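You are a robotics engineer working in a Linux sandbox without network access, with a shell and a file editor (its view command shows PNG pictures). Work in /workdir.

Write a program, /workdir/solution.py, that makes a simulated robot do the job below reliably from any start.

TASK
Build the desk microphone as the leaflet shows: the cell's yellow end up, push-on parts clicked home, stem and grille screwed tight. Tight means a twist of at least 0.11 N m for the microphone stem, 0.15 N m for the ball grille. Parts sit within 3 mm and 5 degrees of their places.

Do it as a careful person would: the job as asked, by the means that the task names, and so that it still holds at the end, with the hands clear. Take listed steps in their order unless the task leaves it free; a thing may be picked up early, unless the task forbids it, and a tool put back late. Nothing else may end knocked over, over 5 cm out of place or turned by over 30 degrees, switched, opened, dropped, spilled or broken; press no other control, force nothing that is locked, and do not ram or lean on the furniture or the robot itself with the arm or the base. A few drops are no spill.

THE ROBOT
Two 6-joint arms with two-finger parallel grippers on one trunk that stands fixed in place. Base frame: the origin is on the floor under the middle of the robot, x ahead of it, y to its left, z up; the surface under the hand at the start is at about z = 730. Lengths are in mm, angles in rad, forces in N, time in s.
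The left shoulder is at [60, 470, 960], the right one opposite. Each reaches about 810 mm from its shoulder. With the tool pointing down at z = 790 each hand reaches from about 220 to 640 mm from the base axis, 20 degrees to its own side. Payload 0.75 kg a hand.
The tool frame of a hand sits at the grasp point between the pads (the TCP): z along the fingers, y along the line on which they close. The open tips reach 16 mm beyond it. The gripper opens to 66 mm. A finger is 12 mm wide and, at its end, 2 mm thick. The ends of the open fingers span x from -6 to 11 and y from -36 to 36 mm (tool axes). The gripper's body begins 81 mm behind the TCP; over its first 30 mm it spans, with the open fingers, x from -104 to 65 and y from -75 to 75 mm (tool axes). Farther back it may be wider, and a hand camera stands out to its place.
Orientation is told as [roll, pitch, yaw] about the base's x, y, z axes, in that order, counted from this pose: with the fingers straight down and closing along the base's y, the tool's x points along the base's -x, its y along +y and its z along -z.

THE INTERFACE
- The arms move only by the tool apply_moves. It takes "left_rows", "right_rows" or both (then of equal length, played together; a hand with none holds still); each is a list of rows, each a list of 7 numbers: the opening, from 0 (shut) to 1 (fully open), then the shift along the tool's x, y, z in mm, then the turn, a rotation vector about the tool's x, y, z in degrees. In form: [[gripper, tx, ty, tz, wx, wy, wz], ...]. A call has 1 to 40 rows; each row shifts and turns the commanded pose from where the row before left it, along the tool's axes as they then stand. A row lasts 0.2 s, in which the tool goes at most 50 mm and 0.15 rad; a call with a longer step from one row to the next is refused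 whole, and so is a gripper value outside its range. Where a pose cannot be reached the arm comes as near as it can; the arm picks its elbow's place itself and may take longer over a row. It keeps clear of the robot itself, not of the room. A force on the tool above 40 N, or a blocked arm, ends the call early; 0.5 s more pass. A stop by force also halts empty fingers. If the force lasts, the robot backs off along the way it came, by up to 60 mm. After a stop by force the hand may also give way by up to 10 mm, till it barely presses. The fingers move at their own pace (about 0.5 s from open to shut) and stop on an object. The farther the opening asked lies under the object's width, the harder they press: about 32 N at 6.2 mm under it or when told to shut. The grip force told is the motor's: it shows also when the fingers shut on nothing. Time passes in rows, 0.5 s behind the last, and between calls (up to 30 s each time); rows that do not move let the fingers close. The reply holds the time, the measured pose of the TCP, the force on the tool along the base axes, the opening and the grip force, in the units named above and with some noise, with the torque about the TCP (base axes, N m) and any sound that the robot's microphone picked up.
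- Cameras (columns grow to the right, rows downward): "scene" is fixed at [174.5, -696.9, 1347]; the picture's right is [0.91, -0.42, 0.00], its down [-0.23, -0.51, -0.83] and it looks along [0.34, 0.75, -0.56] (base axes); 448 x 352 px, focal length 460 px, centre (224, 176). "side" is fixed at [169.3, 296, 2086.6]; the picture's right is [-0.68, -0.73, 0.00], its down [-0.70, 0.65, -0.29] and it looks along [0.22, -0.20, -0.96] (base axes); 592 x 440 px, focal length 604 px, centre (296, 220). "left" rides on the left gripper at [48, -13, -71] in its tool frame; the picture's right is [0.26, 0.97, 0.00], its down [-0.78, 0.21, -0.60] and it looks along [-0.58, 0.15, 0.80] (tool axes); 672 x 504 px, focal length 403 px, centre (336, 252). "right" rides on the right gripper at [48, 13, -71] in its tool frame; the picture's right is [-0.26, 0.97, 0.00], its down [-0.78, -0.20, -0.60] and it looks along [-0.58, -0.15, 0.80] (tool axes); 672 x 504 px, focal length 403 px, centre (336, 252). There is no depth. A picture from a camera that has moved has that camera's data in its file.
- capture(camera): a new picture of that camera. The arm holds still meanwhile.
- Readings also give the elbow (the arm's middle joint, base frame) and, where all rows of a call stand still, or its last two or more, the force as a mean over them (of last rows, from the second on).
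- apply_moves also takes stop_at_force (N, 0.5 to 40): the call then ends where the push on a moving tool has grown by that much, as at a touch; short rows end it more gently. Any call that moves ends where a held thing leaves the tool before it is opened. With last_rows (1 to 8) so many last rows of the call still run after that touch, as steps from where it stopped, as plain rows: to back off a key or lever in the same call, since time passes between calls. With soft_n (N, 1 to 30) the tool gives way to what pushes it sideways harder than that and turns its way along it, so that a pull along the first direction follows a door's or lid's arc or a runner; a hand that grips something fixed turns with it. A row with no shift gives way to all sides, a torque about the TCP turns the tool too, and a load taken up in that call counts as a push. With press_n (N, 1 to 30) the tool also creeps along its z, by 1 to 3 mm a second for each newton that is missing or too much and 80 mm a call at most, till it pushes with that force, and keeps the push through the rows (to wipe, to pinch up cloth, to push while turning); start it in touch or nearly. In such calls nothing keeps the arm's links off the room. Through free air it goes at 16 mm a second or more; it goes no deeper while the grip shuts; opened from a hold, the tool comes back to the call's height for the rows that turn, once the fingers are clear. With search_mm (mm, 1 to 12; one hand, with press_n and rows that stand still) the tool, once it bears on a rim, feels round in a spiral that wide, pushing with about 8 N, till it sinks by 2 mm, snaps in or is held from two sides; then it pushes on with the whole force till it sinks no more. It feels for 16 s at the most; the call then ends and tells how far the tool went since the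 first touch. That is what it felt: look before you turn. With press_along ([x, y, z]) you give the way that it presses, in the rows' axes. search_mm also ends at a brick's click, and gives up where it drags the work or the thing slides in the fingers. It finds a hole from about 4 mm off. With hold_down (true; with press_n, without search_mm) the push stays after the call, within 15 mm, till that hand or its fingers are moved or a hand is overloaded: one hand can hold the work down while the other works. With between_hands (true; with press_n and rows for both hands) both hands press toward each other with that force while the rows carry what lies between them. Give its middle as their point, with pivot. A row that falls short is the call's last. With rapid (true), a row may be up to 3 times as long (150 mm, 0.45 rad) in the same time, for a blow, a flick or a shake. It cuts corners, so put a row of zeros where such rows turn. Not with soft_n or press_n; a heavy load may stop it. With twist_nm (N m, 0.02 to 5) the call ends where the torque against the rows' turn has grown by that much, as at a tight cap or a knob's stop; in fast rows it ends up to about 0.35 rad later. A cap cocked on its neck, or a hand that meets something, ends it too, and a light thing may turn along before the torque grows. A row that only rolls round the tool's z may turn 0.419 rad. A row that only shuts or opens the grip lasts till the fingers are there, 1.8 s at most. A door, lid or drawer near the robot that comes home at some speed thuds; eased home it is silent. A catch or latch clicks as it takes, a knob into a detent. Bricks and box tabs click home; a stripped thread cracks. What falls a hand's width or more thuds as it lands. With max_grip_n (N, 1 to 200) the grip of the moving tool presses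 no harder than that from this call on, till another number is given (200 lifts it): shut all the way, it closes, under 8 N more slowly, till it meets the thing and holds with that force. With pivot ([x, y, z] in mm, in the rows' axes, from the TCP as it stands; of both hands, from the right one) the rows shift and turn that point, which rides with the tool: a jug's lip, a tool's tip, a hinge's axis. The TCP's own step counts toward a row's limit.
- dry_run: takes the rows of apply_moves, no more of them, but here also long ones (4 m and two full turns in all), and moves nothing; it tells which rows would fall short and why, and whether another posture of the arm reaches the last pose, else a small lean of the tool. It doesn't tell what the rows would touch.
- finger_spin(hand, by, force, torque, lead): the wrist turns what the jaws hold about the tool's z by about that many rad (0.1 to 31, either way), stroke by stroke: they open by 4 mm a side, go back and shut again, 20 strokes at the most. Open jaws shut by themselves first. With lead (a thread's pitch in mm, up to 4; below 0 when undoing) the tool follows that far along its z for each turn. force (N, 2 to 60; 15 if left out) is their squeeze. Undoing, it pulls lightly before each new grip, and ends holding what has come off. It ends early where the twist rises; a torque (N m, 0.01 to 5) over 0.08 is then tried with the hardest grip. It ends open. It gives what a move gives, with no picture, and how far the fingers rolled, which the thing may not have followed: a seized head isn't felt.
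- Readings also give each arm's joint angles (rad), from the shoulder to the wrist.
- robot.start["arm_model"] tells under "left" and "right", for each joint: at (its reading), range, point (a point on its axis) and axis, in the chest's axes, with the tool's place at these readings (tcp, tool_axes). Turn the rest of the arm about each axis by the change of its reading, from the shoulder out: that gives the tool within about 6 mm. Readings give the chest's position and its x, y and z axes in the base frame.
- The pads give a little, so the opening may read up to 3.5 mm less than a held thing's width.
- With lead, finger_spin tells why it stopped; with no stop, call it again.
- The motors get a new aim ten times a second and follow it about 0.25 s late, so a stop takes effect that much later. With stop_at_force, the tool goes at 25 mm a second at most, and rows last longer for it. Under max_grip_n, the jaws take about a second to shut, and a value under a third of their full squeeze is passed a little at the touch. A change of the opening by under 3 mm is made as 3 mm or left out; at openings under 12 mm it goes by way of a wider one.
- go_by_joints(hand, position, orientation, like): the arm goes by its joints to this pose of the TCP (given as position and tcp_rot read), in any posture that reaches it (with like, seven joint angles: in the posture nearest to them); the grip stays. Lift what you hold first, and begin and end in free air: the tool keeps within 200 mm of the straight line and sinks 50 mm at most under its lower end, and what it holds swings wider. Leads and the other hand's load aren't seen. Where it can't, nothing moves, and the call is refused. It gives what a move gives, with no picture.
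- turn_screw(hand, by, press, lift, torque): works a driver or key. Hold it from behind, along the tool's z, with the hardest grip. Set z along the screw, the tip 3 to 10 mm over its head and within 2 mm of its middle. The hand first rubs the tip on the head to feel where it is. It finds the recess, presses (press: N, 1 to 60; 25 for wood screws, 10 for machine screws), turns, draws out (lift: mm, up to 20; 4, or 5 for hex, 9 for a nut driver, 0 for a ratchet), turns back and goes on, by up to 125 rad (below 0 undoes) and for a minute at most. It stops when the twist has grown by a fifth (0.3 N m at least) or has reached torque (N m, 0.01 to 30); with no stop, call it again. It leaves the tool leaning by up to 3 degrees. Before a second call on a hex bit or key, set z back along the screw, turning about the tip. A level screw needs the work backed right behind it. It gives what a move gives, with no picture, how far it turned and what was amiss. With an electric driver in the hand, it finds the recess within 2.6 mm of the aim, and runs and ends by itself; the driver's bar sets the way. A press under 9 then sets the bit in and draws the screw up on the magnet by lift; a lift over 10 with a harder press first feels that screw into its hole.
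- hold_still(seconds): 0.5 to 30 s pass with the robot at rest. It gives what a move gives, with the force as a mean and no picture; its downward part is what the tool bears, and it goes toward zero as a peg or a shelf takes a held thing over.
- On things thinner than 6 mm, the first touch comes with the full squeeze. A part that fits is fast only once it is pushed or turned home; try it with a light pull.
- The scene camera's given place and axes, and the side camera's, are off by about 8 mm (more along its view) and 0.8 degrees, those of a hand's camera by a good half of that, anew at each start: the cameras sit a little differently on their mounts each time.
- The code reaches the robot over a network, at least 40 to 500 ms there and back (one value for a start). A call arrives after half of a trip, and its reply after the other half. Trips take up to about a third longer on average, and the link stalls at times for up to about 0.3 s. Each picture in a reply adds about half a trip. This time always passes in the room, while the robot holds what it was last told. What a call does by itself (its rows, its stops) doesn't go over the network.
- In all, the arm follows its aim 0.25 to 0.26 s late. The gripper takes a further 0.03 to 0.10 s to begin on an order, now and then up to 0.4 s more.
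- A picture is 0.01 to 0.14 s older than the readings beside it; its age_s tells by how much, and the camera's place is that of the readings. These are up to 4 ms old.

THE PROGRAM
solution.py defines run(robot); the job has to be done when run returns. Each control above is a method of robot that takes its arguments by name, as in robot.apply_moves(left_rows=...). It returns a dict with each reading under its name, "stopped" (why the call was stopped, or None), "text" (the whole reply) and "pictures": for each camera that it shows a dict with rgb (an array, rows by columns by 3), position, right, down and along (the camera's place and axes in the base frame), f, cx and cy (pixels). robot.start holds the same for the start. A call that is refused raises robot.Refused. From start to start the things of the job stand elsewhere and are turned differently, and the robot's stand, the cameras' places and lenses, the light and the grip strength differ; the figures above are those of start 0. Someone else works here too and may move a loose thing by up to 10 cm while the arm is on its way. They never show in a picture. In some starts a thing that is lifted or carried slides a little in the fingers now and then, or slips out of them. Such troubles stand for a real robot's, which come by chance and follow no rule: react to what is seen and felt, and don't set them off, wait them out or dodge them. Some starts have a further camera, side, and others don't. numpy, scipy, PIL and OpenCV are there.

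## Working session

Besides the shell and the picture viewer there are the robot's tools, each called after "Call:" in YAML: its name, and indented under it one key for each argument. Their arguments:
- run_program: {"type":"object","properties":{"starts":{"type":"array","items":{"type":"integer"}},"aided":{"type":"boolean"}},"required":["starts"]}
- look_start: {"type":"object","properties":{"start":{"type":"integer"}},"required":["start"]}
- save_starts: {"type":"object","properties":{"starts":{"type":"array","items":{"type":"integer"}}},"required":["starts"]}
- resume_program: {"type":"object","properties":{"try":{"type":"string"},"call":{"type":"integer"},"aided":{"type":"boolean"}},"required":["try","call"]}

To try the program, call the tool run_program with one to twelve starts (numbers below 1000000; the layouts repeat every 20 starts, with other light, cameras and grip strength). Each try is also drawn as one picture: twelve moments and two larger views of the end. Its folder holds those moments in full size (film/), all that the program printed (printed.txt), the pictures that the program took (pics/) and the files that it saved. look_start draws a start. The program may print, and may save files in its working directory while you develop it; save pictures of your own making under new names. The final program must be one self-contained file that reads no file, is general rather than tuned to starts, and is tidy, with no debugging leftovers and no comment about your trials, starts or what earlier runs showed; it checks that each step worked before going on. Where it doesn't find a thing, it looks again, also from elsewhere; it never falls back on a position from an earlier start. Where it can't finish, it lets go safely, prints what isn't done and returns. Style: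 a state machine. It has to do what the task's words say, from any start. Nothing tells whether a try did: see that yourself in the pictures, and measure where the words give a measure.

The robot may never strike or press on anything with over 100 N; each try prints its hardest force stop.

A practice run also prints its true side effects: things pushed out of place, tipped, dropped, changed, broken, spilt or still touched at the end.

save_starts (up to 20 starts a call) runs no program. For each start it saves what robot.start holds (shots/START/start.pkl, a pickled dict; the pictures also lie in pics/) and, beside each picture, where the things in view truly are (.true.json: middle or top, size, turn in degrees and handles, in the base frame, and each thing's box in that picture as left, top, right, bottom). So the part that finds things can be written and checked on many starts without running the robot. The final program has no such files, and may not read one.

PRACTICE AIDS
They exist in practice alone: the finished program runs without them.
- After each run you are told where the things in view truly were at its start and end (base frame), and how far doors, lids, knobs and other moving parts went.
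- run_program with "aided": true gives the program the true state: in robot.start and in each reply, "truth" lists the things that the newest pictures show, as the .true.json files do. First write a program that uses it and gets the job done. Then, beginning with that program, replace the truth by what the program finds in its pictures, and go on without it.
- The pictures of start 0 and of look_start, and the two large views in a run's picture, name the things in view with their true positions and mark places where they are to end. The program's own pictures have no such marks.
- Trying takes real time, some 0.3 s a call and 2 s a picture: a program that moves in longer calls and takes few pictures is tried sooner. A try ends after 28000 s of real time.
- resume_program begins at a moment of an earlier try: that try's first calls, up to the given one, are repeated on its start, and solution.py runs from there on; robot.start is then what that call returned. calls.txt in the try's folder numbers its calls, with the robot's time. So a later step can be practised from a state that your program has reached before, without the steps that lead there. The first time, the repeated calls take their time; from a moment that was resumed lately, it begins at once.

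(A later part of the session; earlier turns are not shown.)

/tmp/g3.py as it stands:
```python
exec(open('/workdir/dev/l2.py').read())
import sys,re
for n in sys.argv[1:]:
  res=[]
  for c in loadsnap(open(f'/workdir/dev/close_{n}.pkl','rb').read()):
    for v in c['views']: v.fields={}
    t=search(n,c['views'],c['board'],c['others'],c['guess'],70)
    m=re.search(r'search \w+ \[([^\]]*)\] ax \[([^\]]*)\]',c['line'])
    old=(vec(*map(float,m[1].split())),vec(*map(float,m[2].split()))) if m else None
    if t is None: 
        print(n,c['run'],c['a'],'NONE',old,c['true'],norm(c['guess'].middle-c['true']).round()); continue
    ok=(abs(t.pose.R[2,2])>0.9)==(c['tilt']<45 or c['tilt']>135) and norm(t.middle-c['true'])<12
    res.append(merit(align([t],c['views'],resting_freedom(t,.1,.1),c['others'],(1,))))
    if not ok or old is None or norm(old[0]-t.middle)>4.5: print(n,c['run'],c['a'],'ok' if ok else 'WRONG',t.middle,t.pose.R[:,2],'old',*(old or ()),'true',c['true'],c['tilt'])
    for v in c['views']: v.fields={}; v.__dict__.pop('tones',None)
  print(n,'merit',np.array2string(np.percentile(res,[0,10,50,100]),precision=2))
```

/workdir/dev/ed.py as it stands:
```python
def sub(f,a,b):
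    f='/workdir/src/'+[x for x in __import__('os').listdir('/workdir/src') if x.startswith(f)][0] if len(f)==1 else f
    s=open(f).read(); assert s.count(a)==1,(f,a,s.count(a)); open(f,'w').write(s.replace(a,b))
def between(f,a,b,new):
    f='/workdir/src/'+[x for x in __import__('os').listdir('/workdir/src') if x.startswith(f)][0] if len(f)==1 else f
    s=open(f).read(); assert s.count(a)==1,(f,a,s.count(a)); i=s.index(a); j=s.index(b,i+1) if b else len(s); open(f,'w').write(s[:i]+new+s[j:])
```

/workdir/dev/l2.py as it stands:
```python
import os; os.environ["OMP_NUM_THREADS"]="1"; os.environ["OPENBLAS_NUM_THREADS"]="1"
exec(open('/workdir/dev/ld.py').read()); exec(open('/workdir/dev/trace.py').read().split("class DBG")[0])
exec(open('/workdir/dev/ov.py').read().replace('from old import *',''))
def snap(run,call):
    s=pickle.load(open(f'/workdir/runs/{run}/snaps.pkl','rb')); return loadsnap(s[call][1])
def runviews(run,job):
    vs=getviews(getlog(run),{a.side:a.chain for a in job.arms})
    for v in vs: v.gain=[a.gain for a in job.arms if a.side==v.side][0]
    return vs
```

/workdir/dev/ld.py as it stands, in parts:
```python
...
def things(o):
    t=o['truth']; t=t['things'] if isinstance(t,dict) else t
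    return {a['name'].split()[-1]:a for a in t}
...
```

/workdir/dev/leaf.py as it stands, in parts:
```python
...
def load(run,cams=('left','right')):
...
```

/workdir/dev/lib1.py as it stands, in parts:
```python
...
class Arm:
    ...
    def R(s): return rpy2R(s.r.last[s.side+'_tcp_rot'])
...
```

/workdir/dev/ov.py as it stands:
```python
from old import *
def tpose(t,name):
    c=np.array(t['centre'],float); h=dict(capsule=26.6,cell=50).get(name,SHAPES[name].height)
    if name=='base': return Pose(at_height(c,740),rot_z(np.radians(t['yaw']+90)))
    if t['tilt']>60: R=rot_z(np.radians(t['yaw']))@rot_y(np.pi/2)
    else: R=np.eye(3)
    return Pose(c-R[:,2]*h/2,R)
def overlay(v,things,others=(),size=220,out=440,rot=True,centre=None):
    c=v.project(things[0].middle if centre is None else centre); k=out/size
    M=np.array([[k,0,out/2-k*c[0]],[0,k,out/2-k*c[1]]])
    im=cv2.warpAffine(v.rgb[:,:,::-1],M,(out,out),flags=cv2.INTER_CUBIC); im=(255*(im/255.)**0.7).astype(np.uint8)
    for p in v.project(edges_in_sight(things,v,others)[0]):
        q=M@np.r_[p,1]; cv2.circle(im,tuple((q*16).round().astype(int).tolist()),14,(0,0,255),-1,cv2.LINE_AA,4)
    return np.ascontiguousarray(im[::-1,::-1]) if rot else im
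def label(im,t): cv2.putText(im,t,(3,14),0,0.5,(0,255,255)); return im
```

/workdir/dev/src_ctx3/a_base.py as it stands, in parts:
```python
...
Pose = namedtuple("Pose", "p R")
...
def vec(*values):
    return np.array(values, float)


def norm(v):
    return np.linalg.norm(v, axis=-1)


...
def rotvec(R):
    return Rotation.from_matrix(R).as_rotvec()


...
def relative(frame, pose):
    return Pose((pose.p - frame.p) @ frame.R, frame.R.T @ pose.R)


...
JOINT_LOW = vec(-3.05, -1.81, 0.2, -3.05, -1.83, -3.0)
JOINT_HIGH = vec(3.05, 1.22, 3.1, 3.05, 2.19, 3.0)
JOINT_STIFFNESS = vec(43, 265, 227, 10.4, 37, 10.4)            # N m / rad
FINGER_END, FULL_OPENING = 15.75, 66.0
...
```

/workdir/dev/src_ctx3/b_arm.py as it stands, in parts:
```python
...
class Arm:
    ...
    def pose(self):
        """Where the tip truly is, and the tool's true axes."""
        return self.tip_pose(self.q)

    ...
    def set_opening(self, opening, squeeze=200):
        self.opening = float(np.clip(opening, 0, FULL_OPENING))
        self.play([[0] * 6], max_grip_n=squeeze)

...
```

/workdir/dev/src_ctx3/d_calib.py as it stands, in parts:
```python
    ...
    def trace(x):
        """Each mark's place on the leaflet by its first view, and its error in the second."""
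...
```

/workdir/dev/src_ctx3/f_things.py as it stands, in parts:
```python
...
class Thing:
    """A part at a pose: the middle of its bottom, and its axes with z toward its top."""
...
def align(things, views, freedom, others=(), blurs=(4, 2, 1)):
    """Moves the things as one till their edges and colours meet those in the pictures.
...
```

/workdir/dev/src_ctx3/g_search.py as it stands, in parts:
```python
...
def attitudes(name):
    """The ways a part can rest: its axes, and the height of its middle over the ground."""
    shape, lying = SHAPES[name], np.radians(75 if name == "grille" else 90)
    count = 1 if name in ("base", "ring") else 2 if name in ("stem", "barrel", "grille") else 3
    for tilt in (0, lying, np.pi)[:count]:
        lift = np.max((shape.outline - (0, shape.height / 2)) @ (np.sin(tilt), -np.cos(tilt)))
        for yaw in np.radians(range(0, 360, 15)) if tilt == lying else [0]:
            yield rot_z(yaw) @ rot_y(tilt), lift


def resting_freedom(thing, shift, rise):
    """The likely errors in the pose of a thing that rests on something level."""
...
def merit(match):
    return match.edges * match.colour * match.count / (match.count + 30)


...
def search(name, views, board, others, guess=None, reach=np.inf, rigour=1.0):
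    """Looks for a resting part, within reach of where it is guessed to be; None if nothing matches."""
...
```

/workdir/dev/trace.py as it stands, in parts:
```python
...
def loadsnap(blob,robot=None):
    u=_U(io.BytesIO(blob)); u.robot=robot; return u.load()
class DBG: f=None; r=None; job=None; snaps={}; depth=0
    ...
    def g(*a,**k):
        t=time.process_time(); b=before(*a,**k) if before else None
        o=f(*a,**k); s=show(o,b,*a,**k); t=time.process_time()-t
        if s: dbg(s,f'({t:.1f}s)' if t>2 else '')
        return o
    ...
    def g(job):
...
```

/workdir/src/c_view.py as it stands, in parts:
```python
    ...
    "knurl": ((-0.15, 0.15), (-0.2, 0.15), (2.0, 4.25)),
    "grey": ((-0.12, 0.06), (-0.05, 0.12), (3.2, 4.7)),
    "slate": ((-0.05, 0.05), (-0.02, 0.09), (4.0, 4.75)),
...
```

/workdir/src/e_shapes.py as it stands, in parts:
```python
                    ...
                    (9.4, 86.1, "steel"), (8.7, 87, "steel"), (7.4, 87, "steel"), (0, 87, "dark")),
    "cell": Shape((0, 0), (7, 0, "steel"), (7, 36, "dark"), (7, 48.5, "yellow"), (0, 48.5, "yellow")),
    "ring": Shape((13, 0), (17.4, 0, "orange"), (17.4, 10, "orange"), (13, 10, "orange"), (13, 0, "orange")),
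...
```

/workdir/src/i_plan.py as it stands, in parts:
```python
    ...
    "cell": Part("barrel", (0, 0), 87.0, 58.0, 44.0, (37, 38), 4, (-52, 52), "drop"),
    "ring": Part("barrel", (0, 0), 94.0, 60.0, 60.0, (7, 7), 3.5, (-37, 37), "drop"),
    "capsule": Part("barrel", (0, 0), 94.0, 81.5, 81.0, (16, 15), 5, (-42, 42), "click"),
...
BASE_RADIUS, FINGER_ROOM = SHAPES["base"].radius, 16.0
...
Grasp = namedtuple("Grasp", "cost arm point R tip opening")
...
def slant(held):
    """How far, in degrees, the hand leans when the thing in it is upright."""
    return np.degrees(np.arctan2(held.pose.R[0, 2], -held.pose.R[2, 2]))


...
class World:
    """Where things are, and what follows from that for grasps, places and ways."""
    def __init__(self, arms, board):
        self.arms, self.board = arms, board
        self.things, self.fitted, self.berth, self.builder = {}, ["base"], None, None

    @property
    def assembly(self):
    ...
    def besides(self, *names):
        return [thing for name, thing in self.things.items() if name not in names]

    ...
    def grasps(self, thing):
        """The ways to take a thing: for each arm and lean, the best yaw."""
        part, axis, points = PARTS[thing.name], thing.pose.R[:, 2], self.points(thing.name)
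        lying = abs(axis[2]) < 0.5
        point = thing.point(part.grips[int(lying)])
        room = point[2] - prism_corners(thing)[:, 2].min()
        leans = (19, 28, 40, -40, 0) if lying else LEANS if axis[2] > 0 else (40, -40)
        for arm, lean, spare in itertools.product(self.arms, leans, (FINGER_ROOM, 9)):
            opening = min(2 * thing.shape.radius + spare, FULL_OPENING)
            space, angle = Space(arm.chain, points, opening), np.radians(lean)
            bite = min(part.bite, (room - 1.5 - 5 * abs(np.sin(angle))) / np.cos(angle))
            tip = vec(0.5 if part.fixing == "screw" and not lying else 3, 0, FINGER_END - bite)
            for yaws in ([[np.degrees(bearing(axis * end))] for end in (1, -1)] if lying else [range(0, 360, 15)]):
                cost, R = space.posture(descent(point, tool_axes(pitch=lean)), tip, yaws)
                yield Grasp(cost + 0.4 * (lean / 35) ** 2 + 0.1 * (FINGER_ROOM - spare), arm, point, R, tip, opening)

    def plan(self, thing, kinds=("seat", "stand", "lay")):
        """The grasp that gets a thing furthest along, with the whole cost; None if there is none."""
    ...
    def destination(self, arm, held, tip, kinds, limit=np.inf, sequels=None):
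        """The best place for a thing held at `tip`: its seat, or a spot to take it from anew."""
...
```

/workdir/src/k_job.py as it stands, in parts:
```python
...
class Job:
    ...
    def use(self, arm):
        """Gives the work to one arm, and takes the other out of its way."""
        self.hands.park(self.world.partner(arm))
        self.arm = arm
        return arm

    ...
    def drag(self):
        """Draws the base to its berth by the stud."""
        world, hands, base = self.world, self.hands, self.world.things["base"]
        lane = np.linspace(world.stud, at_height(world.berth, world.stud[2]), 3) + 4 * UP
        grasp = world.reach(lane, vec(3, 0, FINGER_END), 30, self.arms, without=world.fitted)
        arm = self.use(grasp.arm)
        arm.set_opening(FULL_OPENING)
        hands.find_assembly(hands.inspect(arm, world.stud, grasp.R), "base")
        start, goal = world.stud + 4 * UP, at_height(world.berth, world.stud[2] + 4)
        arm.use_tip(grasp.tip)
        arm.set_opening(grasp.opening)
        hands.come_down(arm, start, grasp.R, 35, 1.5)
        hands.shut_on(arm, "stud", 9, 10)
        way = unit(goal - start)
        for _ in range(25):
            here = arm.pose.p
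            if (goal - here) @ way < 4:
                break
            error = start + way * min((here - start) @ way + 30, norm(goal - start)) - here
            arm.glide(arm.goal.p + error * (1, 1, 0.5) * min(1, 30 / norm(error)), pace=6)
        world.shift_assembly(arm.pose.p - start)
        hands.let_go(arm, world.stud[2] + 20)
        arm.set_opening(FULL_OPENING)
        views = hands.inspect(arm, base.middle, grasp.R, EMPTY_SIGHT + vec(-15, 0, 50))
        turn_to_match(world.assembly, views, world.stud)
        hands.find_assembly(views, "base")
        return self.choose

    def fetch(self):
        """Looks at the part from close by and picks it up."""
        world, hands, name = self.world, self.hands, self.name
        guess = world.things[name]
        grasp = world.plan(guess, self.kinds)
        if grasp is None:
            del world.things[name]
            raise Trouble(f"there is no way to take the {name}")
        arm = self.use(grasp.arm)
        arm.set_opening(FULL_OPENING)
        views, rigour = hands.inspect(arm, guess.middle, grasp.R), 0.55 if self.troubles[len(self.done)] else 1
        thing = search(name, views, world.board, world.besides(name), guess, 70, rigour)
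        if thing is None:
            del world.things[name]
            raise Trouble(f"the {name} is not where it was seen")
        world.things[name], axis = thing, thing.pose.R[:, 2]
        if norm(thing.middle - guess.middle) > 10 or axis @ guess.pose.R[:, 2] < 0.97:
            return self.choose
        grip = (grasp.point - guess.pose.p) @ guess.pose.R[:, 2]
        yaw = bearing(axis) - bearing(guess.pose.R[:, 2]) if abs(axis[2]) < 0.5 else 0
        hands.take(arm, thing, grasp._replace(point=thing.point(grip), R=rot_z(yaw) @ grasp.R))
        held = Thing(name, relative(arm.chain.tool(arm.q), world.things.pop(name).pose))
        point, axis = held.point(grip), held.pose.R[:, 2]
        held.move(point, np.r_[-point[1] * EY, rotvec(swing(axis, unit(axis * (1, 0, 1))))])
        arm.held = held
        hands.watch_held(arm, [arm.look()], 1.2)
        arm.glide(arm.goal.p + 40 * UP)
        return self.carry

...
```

```bash
cd /workdir; python - <<'E'
exec(open('/workdir/dev/ed.py').read())
sub('c','''"grey": ((-0.12, 0.06), (-0.05, 0.12), (3.2, 4.7)),''','''"grey": ((-0.12, 0.1), (-0.15, 0.11), (2.6, 4.7)),''')
sub('e','''(7, 0, "steel"), (7, 36, "dark")''','''(7, 0, "mirror"), (7, 36, "grey")''')
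sub('a','''JOINT_HIGH = vec(3.05, 1.22, 3.1, 3.05, 2.19, 3.0)
''','''JOINT_HIGH = vec(3.05, 1.22, 2.8, 3.05, 2.19, 3.0)             # a tighter elbow brings the hand against the body
''')
sub('g','''1 if name in ("base", "ring") else 2 if name in ("stem", "barrel", "grille") else 3''','''1 if name == "base" else 2 if name in ("stem", "barrel", "ring", "grille") else 3''')
sub('i','(7, 7), 3.5','(7, 6), 3.5')
sub('i','''        self.things, self.fitted, self.berth, self.builder = {}, ["base"], None, None
''','''        self.things, self.fitted, self.berth, self.builder = {}, ["base"], None, None
        self.tried = []         # the grasps that were aimed at since a thing was last picked up
''')
sub('i','''                yield Grasp(cost + 0.4 * (lean / 35) ** 2 + 0.1 * (FINGER_ROOM - spare), arm, point, R, tip, opening)
''','''                repeats = sum(old.arm is arm and norm(rotvec(old.R.T @ R)) < 0.3 for old in self.tried)
                cost += 0.4 * (lean / 35) ** 2 + 0.1 * (FINGER_ROOM - spare) + 3 * max(0, repeats - 1)
                yield Grasp(cost, arm, point, R, tip, opening)
''')
sub('k','''        arm = self.use(grasp.arm)
        arm.set_opening(FULL_OPENING)
        views, rigour''','''        world.tried.append(grasp)
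        arm = self.use(grasp.arm)
        arm.set_opening(FULL_OPENING)
        views, rigour''')
sub('k','''        arm.held = held
''','''        arm.held, world.tried = held, []
''')
s=open('/workdir/dev/trace.py').read()
s=s.replace("u.robot=robot; return u.load()","u.robot=robot; World.tried=[]; return u.load()")
open('/workdir/dev/trace.py','w').write(s)
E
cat > /tmp/b.py <<'E'
exec(open('/workdir/dev/l2.py').read())
for run,call,lo,hi,name in (('042_start48',611,638,660,'cell'),('042_start48',611,665,688,'cell'),('042_start79',985,1010,1033,'ring'),('042_start79',985,1038,1061,'ring'),('042_start79',349,356,379,'knob')):
    job=snap(run,call); W=job.world; V=[v for v in runviews(run,job) if lo<=v.i<=hi]
    t=search(name,V,W.board,W.besides(name))
    print(name,len(V),t and (t.middle,t.pose.R[:,2],round(merit(align([t],V,resting_freedom(t,.1,.1),(),(1,))),2)))
    if t:
        W.things[name]=t; g=W.plan(t)
        if g:
            held=Thing(name,relative(Pose(g.point-g.R@g.tip,g.R),t.pose)); d=W.destination(g.arm,held,g.tip,('seat','stand','lay'))
            print('   ',g.arm.side,round(g.cost,1),round(slant(held)),d.kind,d.point,d.R@held.pose.R[:,2])
E
python /tmp/b.py; python /tmp/g3.py cell ring knob | grep -v " ok " | cut -c1-170; cat dev/stest.py | head -40
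```

```text
cell 10 (array([ 424.4, -267.7,  747.3]), array([-0.2,  1. ,  0. ]), np.float64(0.36))
    right 1.2 50 seat [310.3  79.2 920.6] [0. 0. 1.]
cell 10 (array([ 424.8, -268.1,  746.2]), array([-0.2,  1. ,  0. ]), np.float64(0.37))
    right 1.2 49 seat [310.3  79.2 920.6] [-0. -0.  1.]
ring 10 (array([ 466. , -229.4,  756.2]), array([ 0.9, -0.5,  0. ]), np.float64(0.46))
    right 14.1 109 lay [ 364.  -108.   759.4] [ 0.9 -0.5 -0. ]
ring 10 (array([ 466.5, -229.6,  756. ]), array([ 0.9, -0.5,  0. ]), np.float64(0.42))
    right 14.2 118 lay [ 364.  -108.   759.4] [-1.  0. -0.]
knob 10 (array([371.1, 343.2, 740.1]), array([-0.1,  1. , -0. ]), np.float64(0.31))
    left 6.0 -62 stand [364. 144. 752.] [-0.3 -0.1  1. ]
cell merit [0.31 0.33 0.47 0.6 ]
ring merit [0.53 0.61 0.65 0.67]
knob merit [0.31 0.33 0.44 0.59]
exec(open('/workdir/dev/l2.py').read())
import sys,re
from multiprocessing import Pool
def one(run):
    cv2.setNumThreads(1)
    S=pickle.load(open(f'/workdir/runs/{run}/snaps.pkl','rb')); out=[]
    calls=[int(l.split()[0]) for l in open(f'/workdir/runs/{run}/dbg.txt') if '== identify' in l][:NMAX]
    job=loadsnap(S[min(k for k in S if k>=60)][1]); W=job.world
    B=W.board; sh=B.points[len(B.fittings):len(B.fittings)+31*21]; B.stand=np.vstack([sh, lifted(sh[-31:] + 100 * EX, BOARD_Z)])
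    allv=runviews(run,job)
    for c in calls:
        vs=allv[8:13]+allv[21:26] if c==60 else [v for v in allv if v.i<=c][-10:]
        T=[v for v in allv if v.i<=c][-1].truth; W.things={}; W.fitted=['base']; job.hands.find_base(vs); s=f'{run} {c}:'
        for n in SEARCH_ORDER:
            t=time.process_time(); th=search(n,vs,W.board,W.besides())
            if th: W.things[n]=th
            m=merit(align([Thing(n,th.pose)],vs,resting_freedom(th,.5,.5),W.besides(n),(1,))) if th else 0
            e=norm(th.middle-T[n]['centre']) if th and n in T else -1
            if th and n in T and (abs(th.pose.R[2,2])<.5)!=(T[n]['tilt']>45) or th and n in ('stem','barrel') and c==60 and th.pose.R[:,2]@rot_z(np.radians(T[n]['yaw']))[:,0]*(1 if n=='stem' else -1)<.9: s+=' AXIS'
            s+=f' {n[:4]} {m:.2f}/{e:.0f}'+('' if 0<=e<9 else f' !!{e:.0f}')
        out.append(s)
    return '\n'.join(out)
NMAX=int(sys.argv[1])
with Pool(2) as p:
    for r in p.imap(one,sys.argv[2:]): print(r,flush=True)
```

```bash
cd /workdir; time python dev/stest.py 1 034_start0 037_start21 037_start22 039_start23 037_start24 037_start25 034_start6 037_start27 039_start28 038_start9 038_start10 038_start11 037_start12 038_start13 038_start14 038_start15 038_start16 039_start17 039_start18 039_start39 041_start59 042_start79 2>&1 | cut -c1-170
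```

```text
034_start0 60: barr 0.27/5 gril 0.34/5 stem 0.30/4 ring 0.54/5 cap 0.47/5 cell 0.38/6 caps 0.27/6 knob 0.40/4
037_start21 60: barr 0.29/3 gril 0.33/3 AXIS stem 0.29/2 ring 0.58/1 cap 0.50/2 cell 0.39/2 caps 0.26/2 knob 0.38/2
037_start22 60: barr 0.26/2 gril 0.39/3 stem 0.21/4 ring 0.61/3 cap 0.42/3 cell 0.33/3 caps 0.27/3 knob 0.44/3
039_start23 60: barr 0.29/7 gril 0.35/7 AXIS stem 0.18/35 !!35 ring 0.42/7 cap 0.39/6 cell 0.37/6 caps 0.35/7 knob 0.48/6
037_start24 60: barr 0.25/3 gril 0.31/1 stem 0.24/3 ring 0.42/1 cap 0.50/2 cell 0.37/2 caps 0.31/1 knob 0.39/2
037_start25 60: barr 0.31/4 gril 0.33/6 stem 0.32/6 ring 0.49/4 cap 0.38/4 cell 0.39/4 caps 0.26/5 knob 0.35/5
034_start6 60: barr 0.27/4 gril 0.32/4 stem 0.32/4 ring 0.56/3 cap 0.51/5 cell 0.42/4 caps 0.33/4 knob 0.40/5
037_start27 60: AXIS barr 0.32/4 gril 0.32/5 AXIS stem 0.17/2 ring 0.52/5 cap 0.48/5 cell 0.38/5 caps 0.28/4 knob 0.40/5
039_start28 60: barr 0.33/6 gril 0.35/3 stem 0.33/5 ring 0.61/4 cap 0.49/4 cell 0.35/4 caps 0.33/4 knob 0.29/4
038_start9 60: barr 0.24/8 gril 0.36/7 AXIS stem 0.28/10 !!10 ring 0.57/7 cap 0.49/7 cell 0.35/8 caps 0.31/7 knob 0.48/7
038_start10 60: barr 0.34/6 gril 0.25/7 stem 0.23/5 ring 0.52/6 cap 0.48/6 cell 0.37/7 caps 0.28/7 knob 0.43/6
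038_start11 60: barr 0.27/4 gril 0.30/3 stem 0.19/5 ring 0.57/3 cap 0.51/4 cell 0.37/3 caps 0.37/3 knob 0.41/4
037_start12 60: barr 0.35/4 gril 0.35/6 AXIS stem 0.22/9 !!9 ring 0.53/5 cap 0.46/4 cell 0.42/5 caps 0.23/6 knob 0.44/4
038_start13 60: AXIS barr 0.24/2 gril 0.32/2 AXIS stem 0.30/2 ring 0.54/3 cap 0.54/2 cell 0.33/2 caps 0.32/3 knob 0.41/2
038_start14 60: barr 0.26/2 gril 0.38/2 AXIS stem 0.23/5 ring 0.61/2 cap 0.54/2 cell 0.36/3 caps 0.35/2 knob 0.48/2
038_start15 60: barr 0.33/3 gril 0.31/2 AXIS stem 0.20/7 ring 0.52/2 cap 0.46/2 cell 0.35/3 caps 0.26/1 knob 0.33/2
038_start16 60: barr 0.30/4 gril 0.37/4 stem 0.28/4 ring 0.61/4 cap 0.44/5 cell 0.32/4 caps 0.24/4 knob 0.34/4
039_start17 60: barr 0.21/2 gril 0.34/3 stem 0.36/2 ring 0.57/2 cap 0.47/2 cell 0.34/2 caps 0.28/2 knob 0.42/2
039_start18 60: barr 0.31/4 gril 0.35/4 stem 0.35/4 ring 0.53/4 cap 0.48/4 cell 0.34/4 caps 0.25/4 knob 0.27/3
039_start39 60: barr 0.33/5 gril 0.31/4 stem 0.30/4 ring 0.54/3 cap 0.51/4 cell 0.35/4 caps 0.26/3 knob 0.31/4
041_start59 60: barr 0.29/4 gril 0.32/3 stem 0.33/4 ring 0.54/3 cap 0.50/4 cell 0.29/4 caps 0.31/3 knob 0.29/3
042_start79 60: barr 0.32/5 gril 0.32/6 stem 0.30/4 ring 0.57/4 cap 0.52/4 cell 0.33/4 caps 0.26/3 knob 0.25/5
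real	5m55.875s
user	11m25.708s
sys	0m5.785s
```

```bash
cd /workdir; time timeout 560 python dev/plansim.py "range(20)" 2>&1 | cut -c1-200 | tail -44
```

```text
 0 stud [495.  50.] -> [358.  72.] [497, 619]
cap:l0>stand[460. 204.] c4.1 t5.5 | barrel:l28>stand[328. 240.] c3.7 t0.3 | DRAG cap:l0>seat c0.9 t0.3 | knob:l0>seat c0.7 t0.2 | stem:l28>stand[448. 216.] c3.6 t0.3 | stem:l0>seat c0.0 t0.1 | barrel:
 1 stud [ 445. -100.] -> [342.  64.] [494, 604]
DRAG cap:l0>seat c0.9 t0.4 | knob:l0>seat c0.7 t0.2 | stem:l19>stand[436. 204.] c5.4 t0.4 | stem:l0>seat c0.0 t0.1 | barrel:l28>stand[388. 228.] c3.5 t0.4 | barrel:l0>seat c0.0 t0.1 | cell:r25>seat c0
 2 stud [445. -50.] -> [310.  40.] [497, 568]
cell:r0>stand[ 292. -132.] c3.4 t1.1 | DRAG cap:l20>seat c1.2 t0.4 | knob:l15>seat c1.1 t0.3 | stem:l28>stand[268. 204.] c4.3 t0.5 | stem:l0>seat c0.0 t0.1 | barrel:l28>stand[352. 204.] c3.5 t0.5 | ba
 3 stud [495. -50.] -> [358.  40.] [523, 591]
cap:r0>stand[304. -72.] c4.2 t5.1 | knob:l20>stand[304. 192.] c4.2 t2.8 | DRAG cap:r0>seat c0.9 t0.5 | knob:l20>seat c0.8 t0.2 | stem:l28>stand[316. 204.] c3.6 t0.3 | stem:l0>seat c0.0 t0.1 | barrel:l
 4 stud [ 445. -100.] -> [310.  40.] [497, 568]
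DRAG cap:l0>seat c0.9 t0.3 | knob:l0>seat c0.7 t0.3 | stem:l19>stand[424. 168.] c4.9 t0.4 | stem:l0>seat c0.0 t0.1 | barrel:l28>stand[352. 204.] c3.6 t0.4 | barrel:l0>seat c0.0 t0.1 | cell:l25>seat c0
 5 stud [445.   0.] -> [310.  40.] [497, 568]
barrel:l19>stand[268. 204.] c4.2 t0.6 | DRAG cap:r0>seat c0.9 t0.4 | knob:l20>seat c1.7 t0.3 | stem:l19>lay[388. 192.] c12.2 t0.1 | stem:l28>stand[388. 192.] c3.7 t0.4 | stem:l0>seat c0.0 t0.1 | barre
 6 stud [495. 100.] -> [358.  72.] [497, 619]
DRAG cap:l15>seat c1.0 t0.3 | knob:l0>seat c0.7 t0.2 | stem:l28>stand[328. 240.] c3.6 t0.4 | stem:l0>seat c0.0 t0.1 | barrel:l0>lay[388. 240.] c12.4 t0.1 | barrel:l28>stand[328. 240.] c3.5 t0.6 | barr
 7 stud [395. 100.] -> [286. 104.] [430, 617]
DRAG cap:l20>seat c1.1 t0.4 | knob:l20>seat c0.8 t0.3 | stem:l19>lay[412. 216.] c12.3 t0.1 | stem:l28>stand[412. 216.] c3.9 t0.5 | stem:l0>seat c0.0 t0.1 | barrel:l19>lay[388. 240.] c12.3 t0.2 | barre
 8 stud [445. 100.] -> [310.  80.] [463, 604]
cap:l20>stand[268. 240.] c4.4 t7.8 | DRAG cap:l20>seat c1.0 t0.4 | knob:l20>seat c0.8 t0.2 | stem:l19>lay[412. 216.] c12.2 t0.2 | stem:l28>stand[364. 240.] c3.7 t0.8 | stem:l0>seat c0.0 t0.1 | barrel:
 9 stud [495. -50.] -> [358.  72.] [497, 619]
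capsule:l20>stand[304. 180.] c3.9 t0.7 | DRAG cap:l0>seat c0.9 t0.3 | knob:l25>seat c1.3 t0.2 | stem:l19>stand[448. 216.] c4.4 t0.4 | stem:l0>seat c0.0 t0.1 | barrel:l28>stand[388. 240.] c3.6 t0.5 | b
 10 stud [445. 100.] -> [310.  80.] [463, 604]
DRAG cap:l20>seat c1.0 t0.3 | knob:l20>seat c1.0 t0.3 | stem:l19>stand[364. 240.] c4.7 t0.9 | stem:l0>seat c0.0 t0.1 | barrel:l40>stand[364. 240.] c5.5 t0.4 | barrel:l0>seat c0.0 t0.1 | cell:l15>seat 
 11 stud [445.   0.] -> [310.  40.] [497, 568]
knob:l0>stand[460. 204.] c4.2 t4.7 | DRAG cap:l20>seat c1.1 t0.3 | knob:l0>seat c0.7 t0.3 | stem:l19>stand[268. 204.] c5.1 t0.6 | stem:l0>seat c0.0 t0.1 | barrel:l28>stand[268. 204.] c3.6 t0.6 | barre
 12 stud [545.   0.] -> [406.  80.] [521, 650]
cap:l0>stand[460. 240.] c3.9 t5.5 | knob:l20>stand[352. 240.] c4.1 t3.6 | DRAG cap:l0>seat c0.9 t0.2 | knob:l20>seat c0.8 t0.2 | stem:l0>lay[400. 252.] c12.0 t0.1 | stem:l28>stand[352. 240.] c4.0 t0.4
 13 stud [445. -50.] -> [310.  40.] [497, 568]
cap:l0>stand[352. 204.] c4.0 t7.1 | DRAG cap:l0>seat c0.9 t0.3 | knob:l20>seat c1.6 t0.4 | stem:l28>stand[268. 204.] c3.7 t0.6 | stem:l0>seat c0.0 t0.1 | barrel:l19>lay[352. 204.] c13.0 t0.1 | barrel:
 14 stud [445. -50.] -> [310.  40.] [497, 568]
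DRAG cap:l15>seat c1.0 t0.3 | knob:l20>seat c0.9 t0.2 | stem:l19>stand[268. 204.] c4.4 t0.6 | stem:l0>seat c0.0 t0.1 | barrel:l28>stand[352. 204.] c3.6 t0.5 | barrel:l0>seat c0.0 t0.1 | cell:r20>seat 
 15 stud [445. 100.] -> [310.  40.] [497, 568]
grille:l0>stand[268. 204.] c3.6 t0.6 | DRAG cap:l0>seat c0.9 t0.3 | knob:l20>seat c1.0 t0.4 | stem:l19>stand[388. 192.] c5.6 t0.6 | stem:l0>seat c0.0 t0.1 | barrel:l28>stand[388. 192.] c4.0 t0.4 | bar
 16 stud [445.   0.] -> [310.  40.] [497, 568]
DRAG cap:l20>seat c1.1 t0.3 | knob:l0>seat c0.8 t0.3 | stem:l28>stand[268. 204.] c3.7 t0.4 | stem:l0>seat c0.0 t0.1 | barrel:l40>stand[268. 204.] c3.8 t0.7 | barrel:l0>seat c0.0 t0.1 | cell:r15>seat c
 17 stud [ 445. -100.] -> [310.  48.] [490, 575]
cap:r0>stand[ 268. -132.] c4.5 t3.2 | cell:l0>stand[280. 216.] c3.2 t0.3 | capsule:l15>stand[340. 240.] c4.2 t0.9 | DRAG cap:r0>seat c0.9 t0.3 | knob:l20>seat c0.9 t0.3 | stem:l28>stand[472. 240.] c4.
 18 stud [395. 100.] -> [286.  40.] [486, 558]
DRAG cap:l0>seat c0.9 t0.4 | knob:l20>seat c0.8 t0.2 | stem:l0>lay[400. 168.] c14.4 t0.2 | stem:l28>stand[328. 204.] c3.7 t0.5 | stem:l0>seat c0.0 t0.1 | barrel:l19>lay[400. 168.] c12.4 t0.3 | barrel:
 19 stud [445. -50.] -> [310.  40.] [497, 568]
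cell:l0>stand[316. 204.] c3.1 t0.4 | DRAG cap:l0>seat c0.9 t0.3 | knob:l28>stand[256. 264.] c5.9 t3.6 | knob:l20>seat c1.0 t0.3 | stem:l28>stand[412. 144.] c4.7 t0.5 | stem:l0>seat c0.0 t0.1 | barrel:
real	2m18.242s
user	2m18.023s
sys	0m0.234s
```

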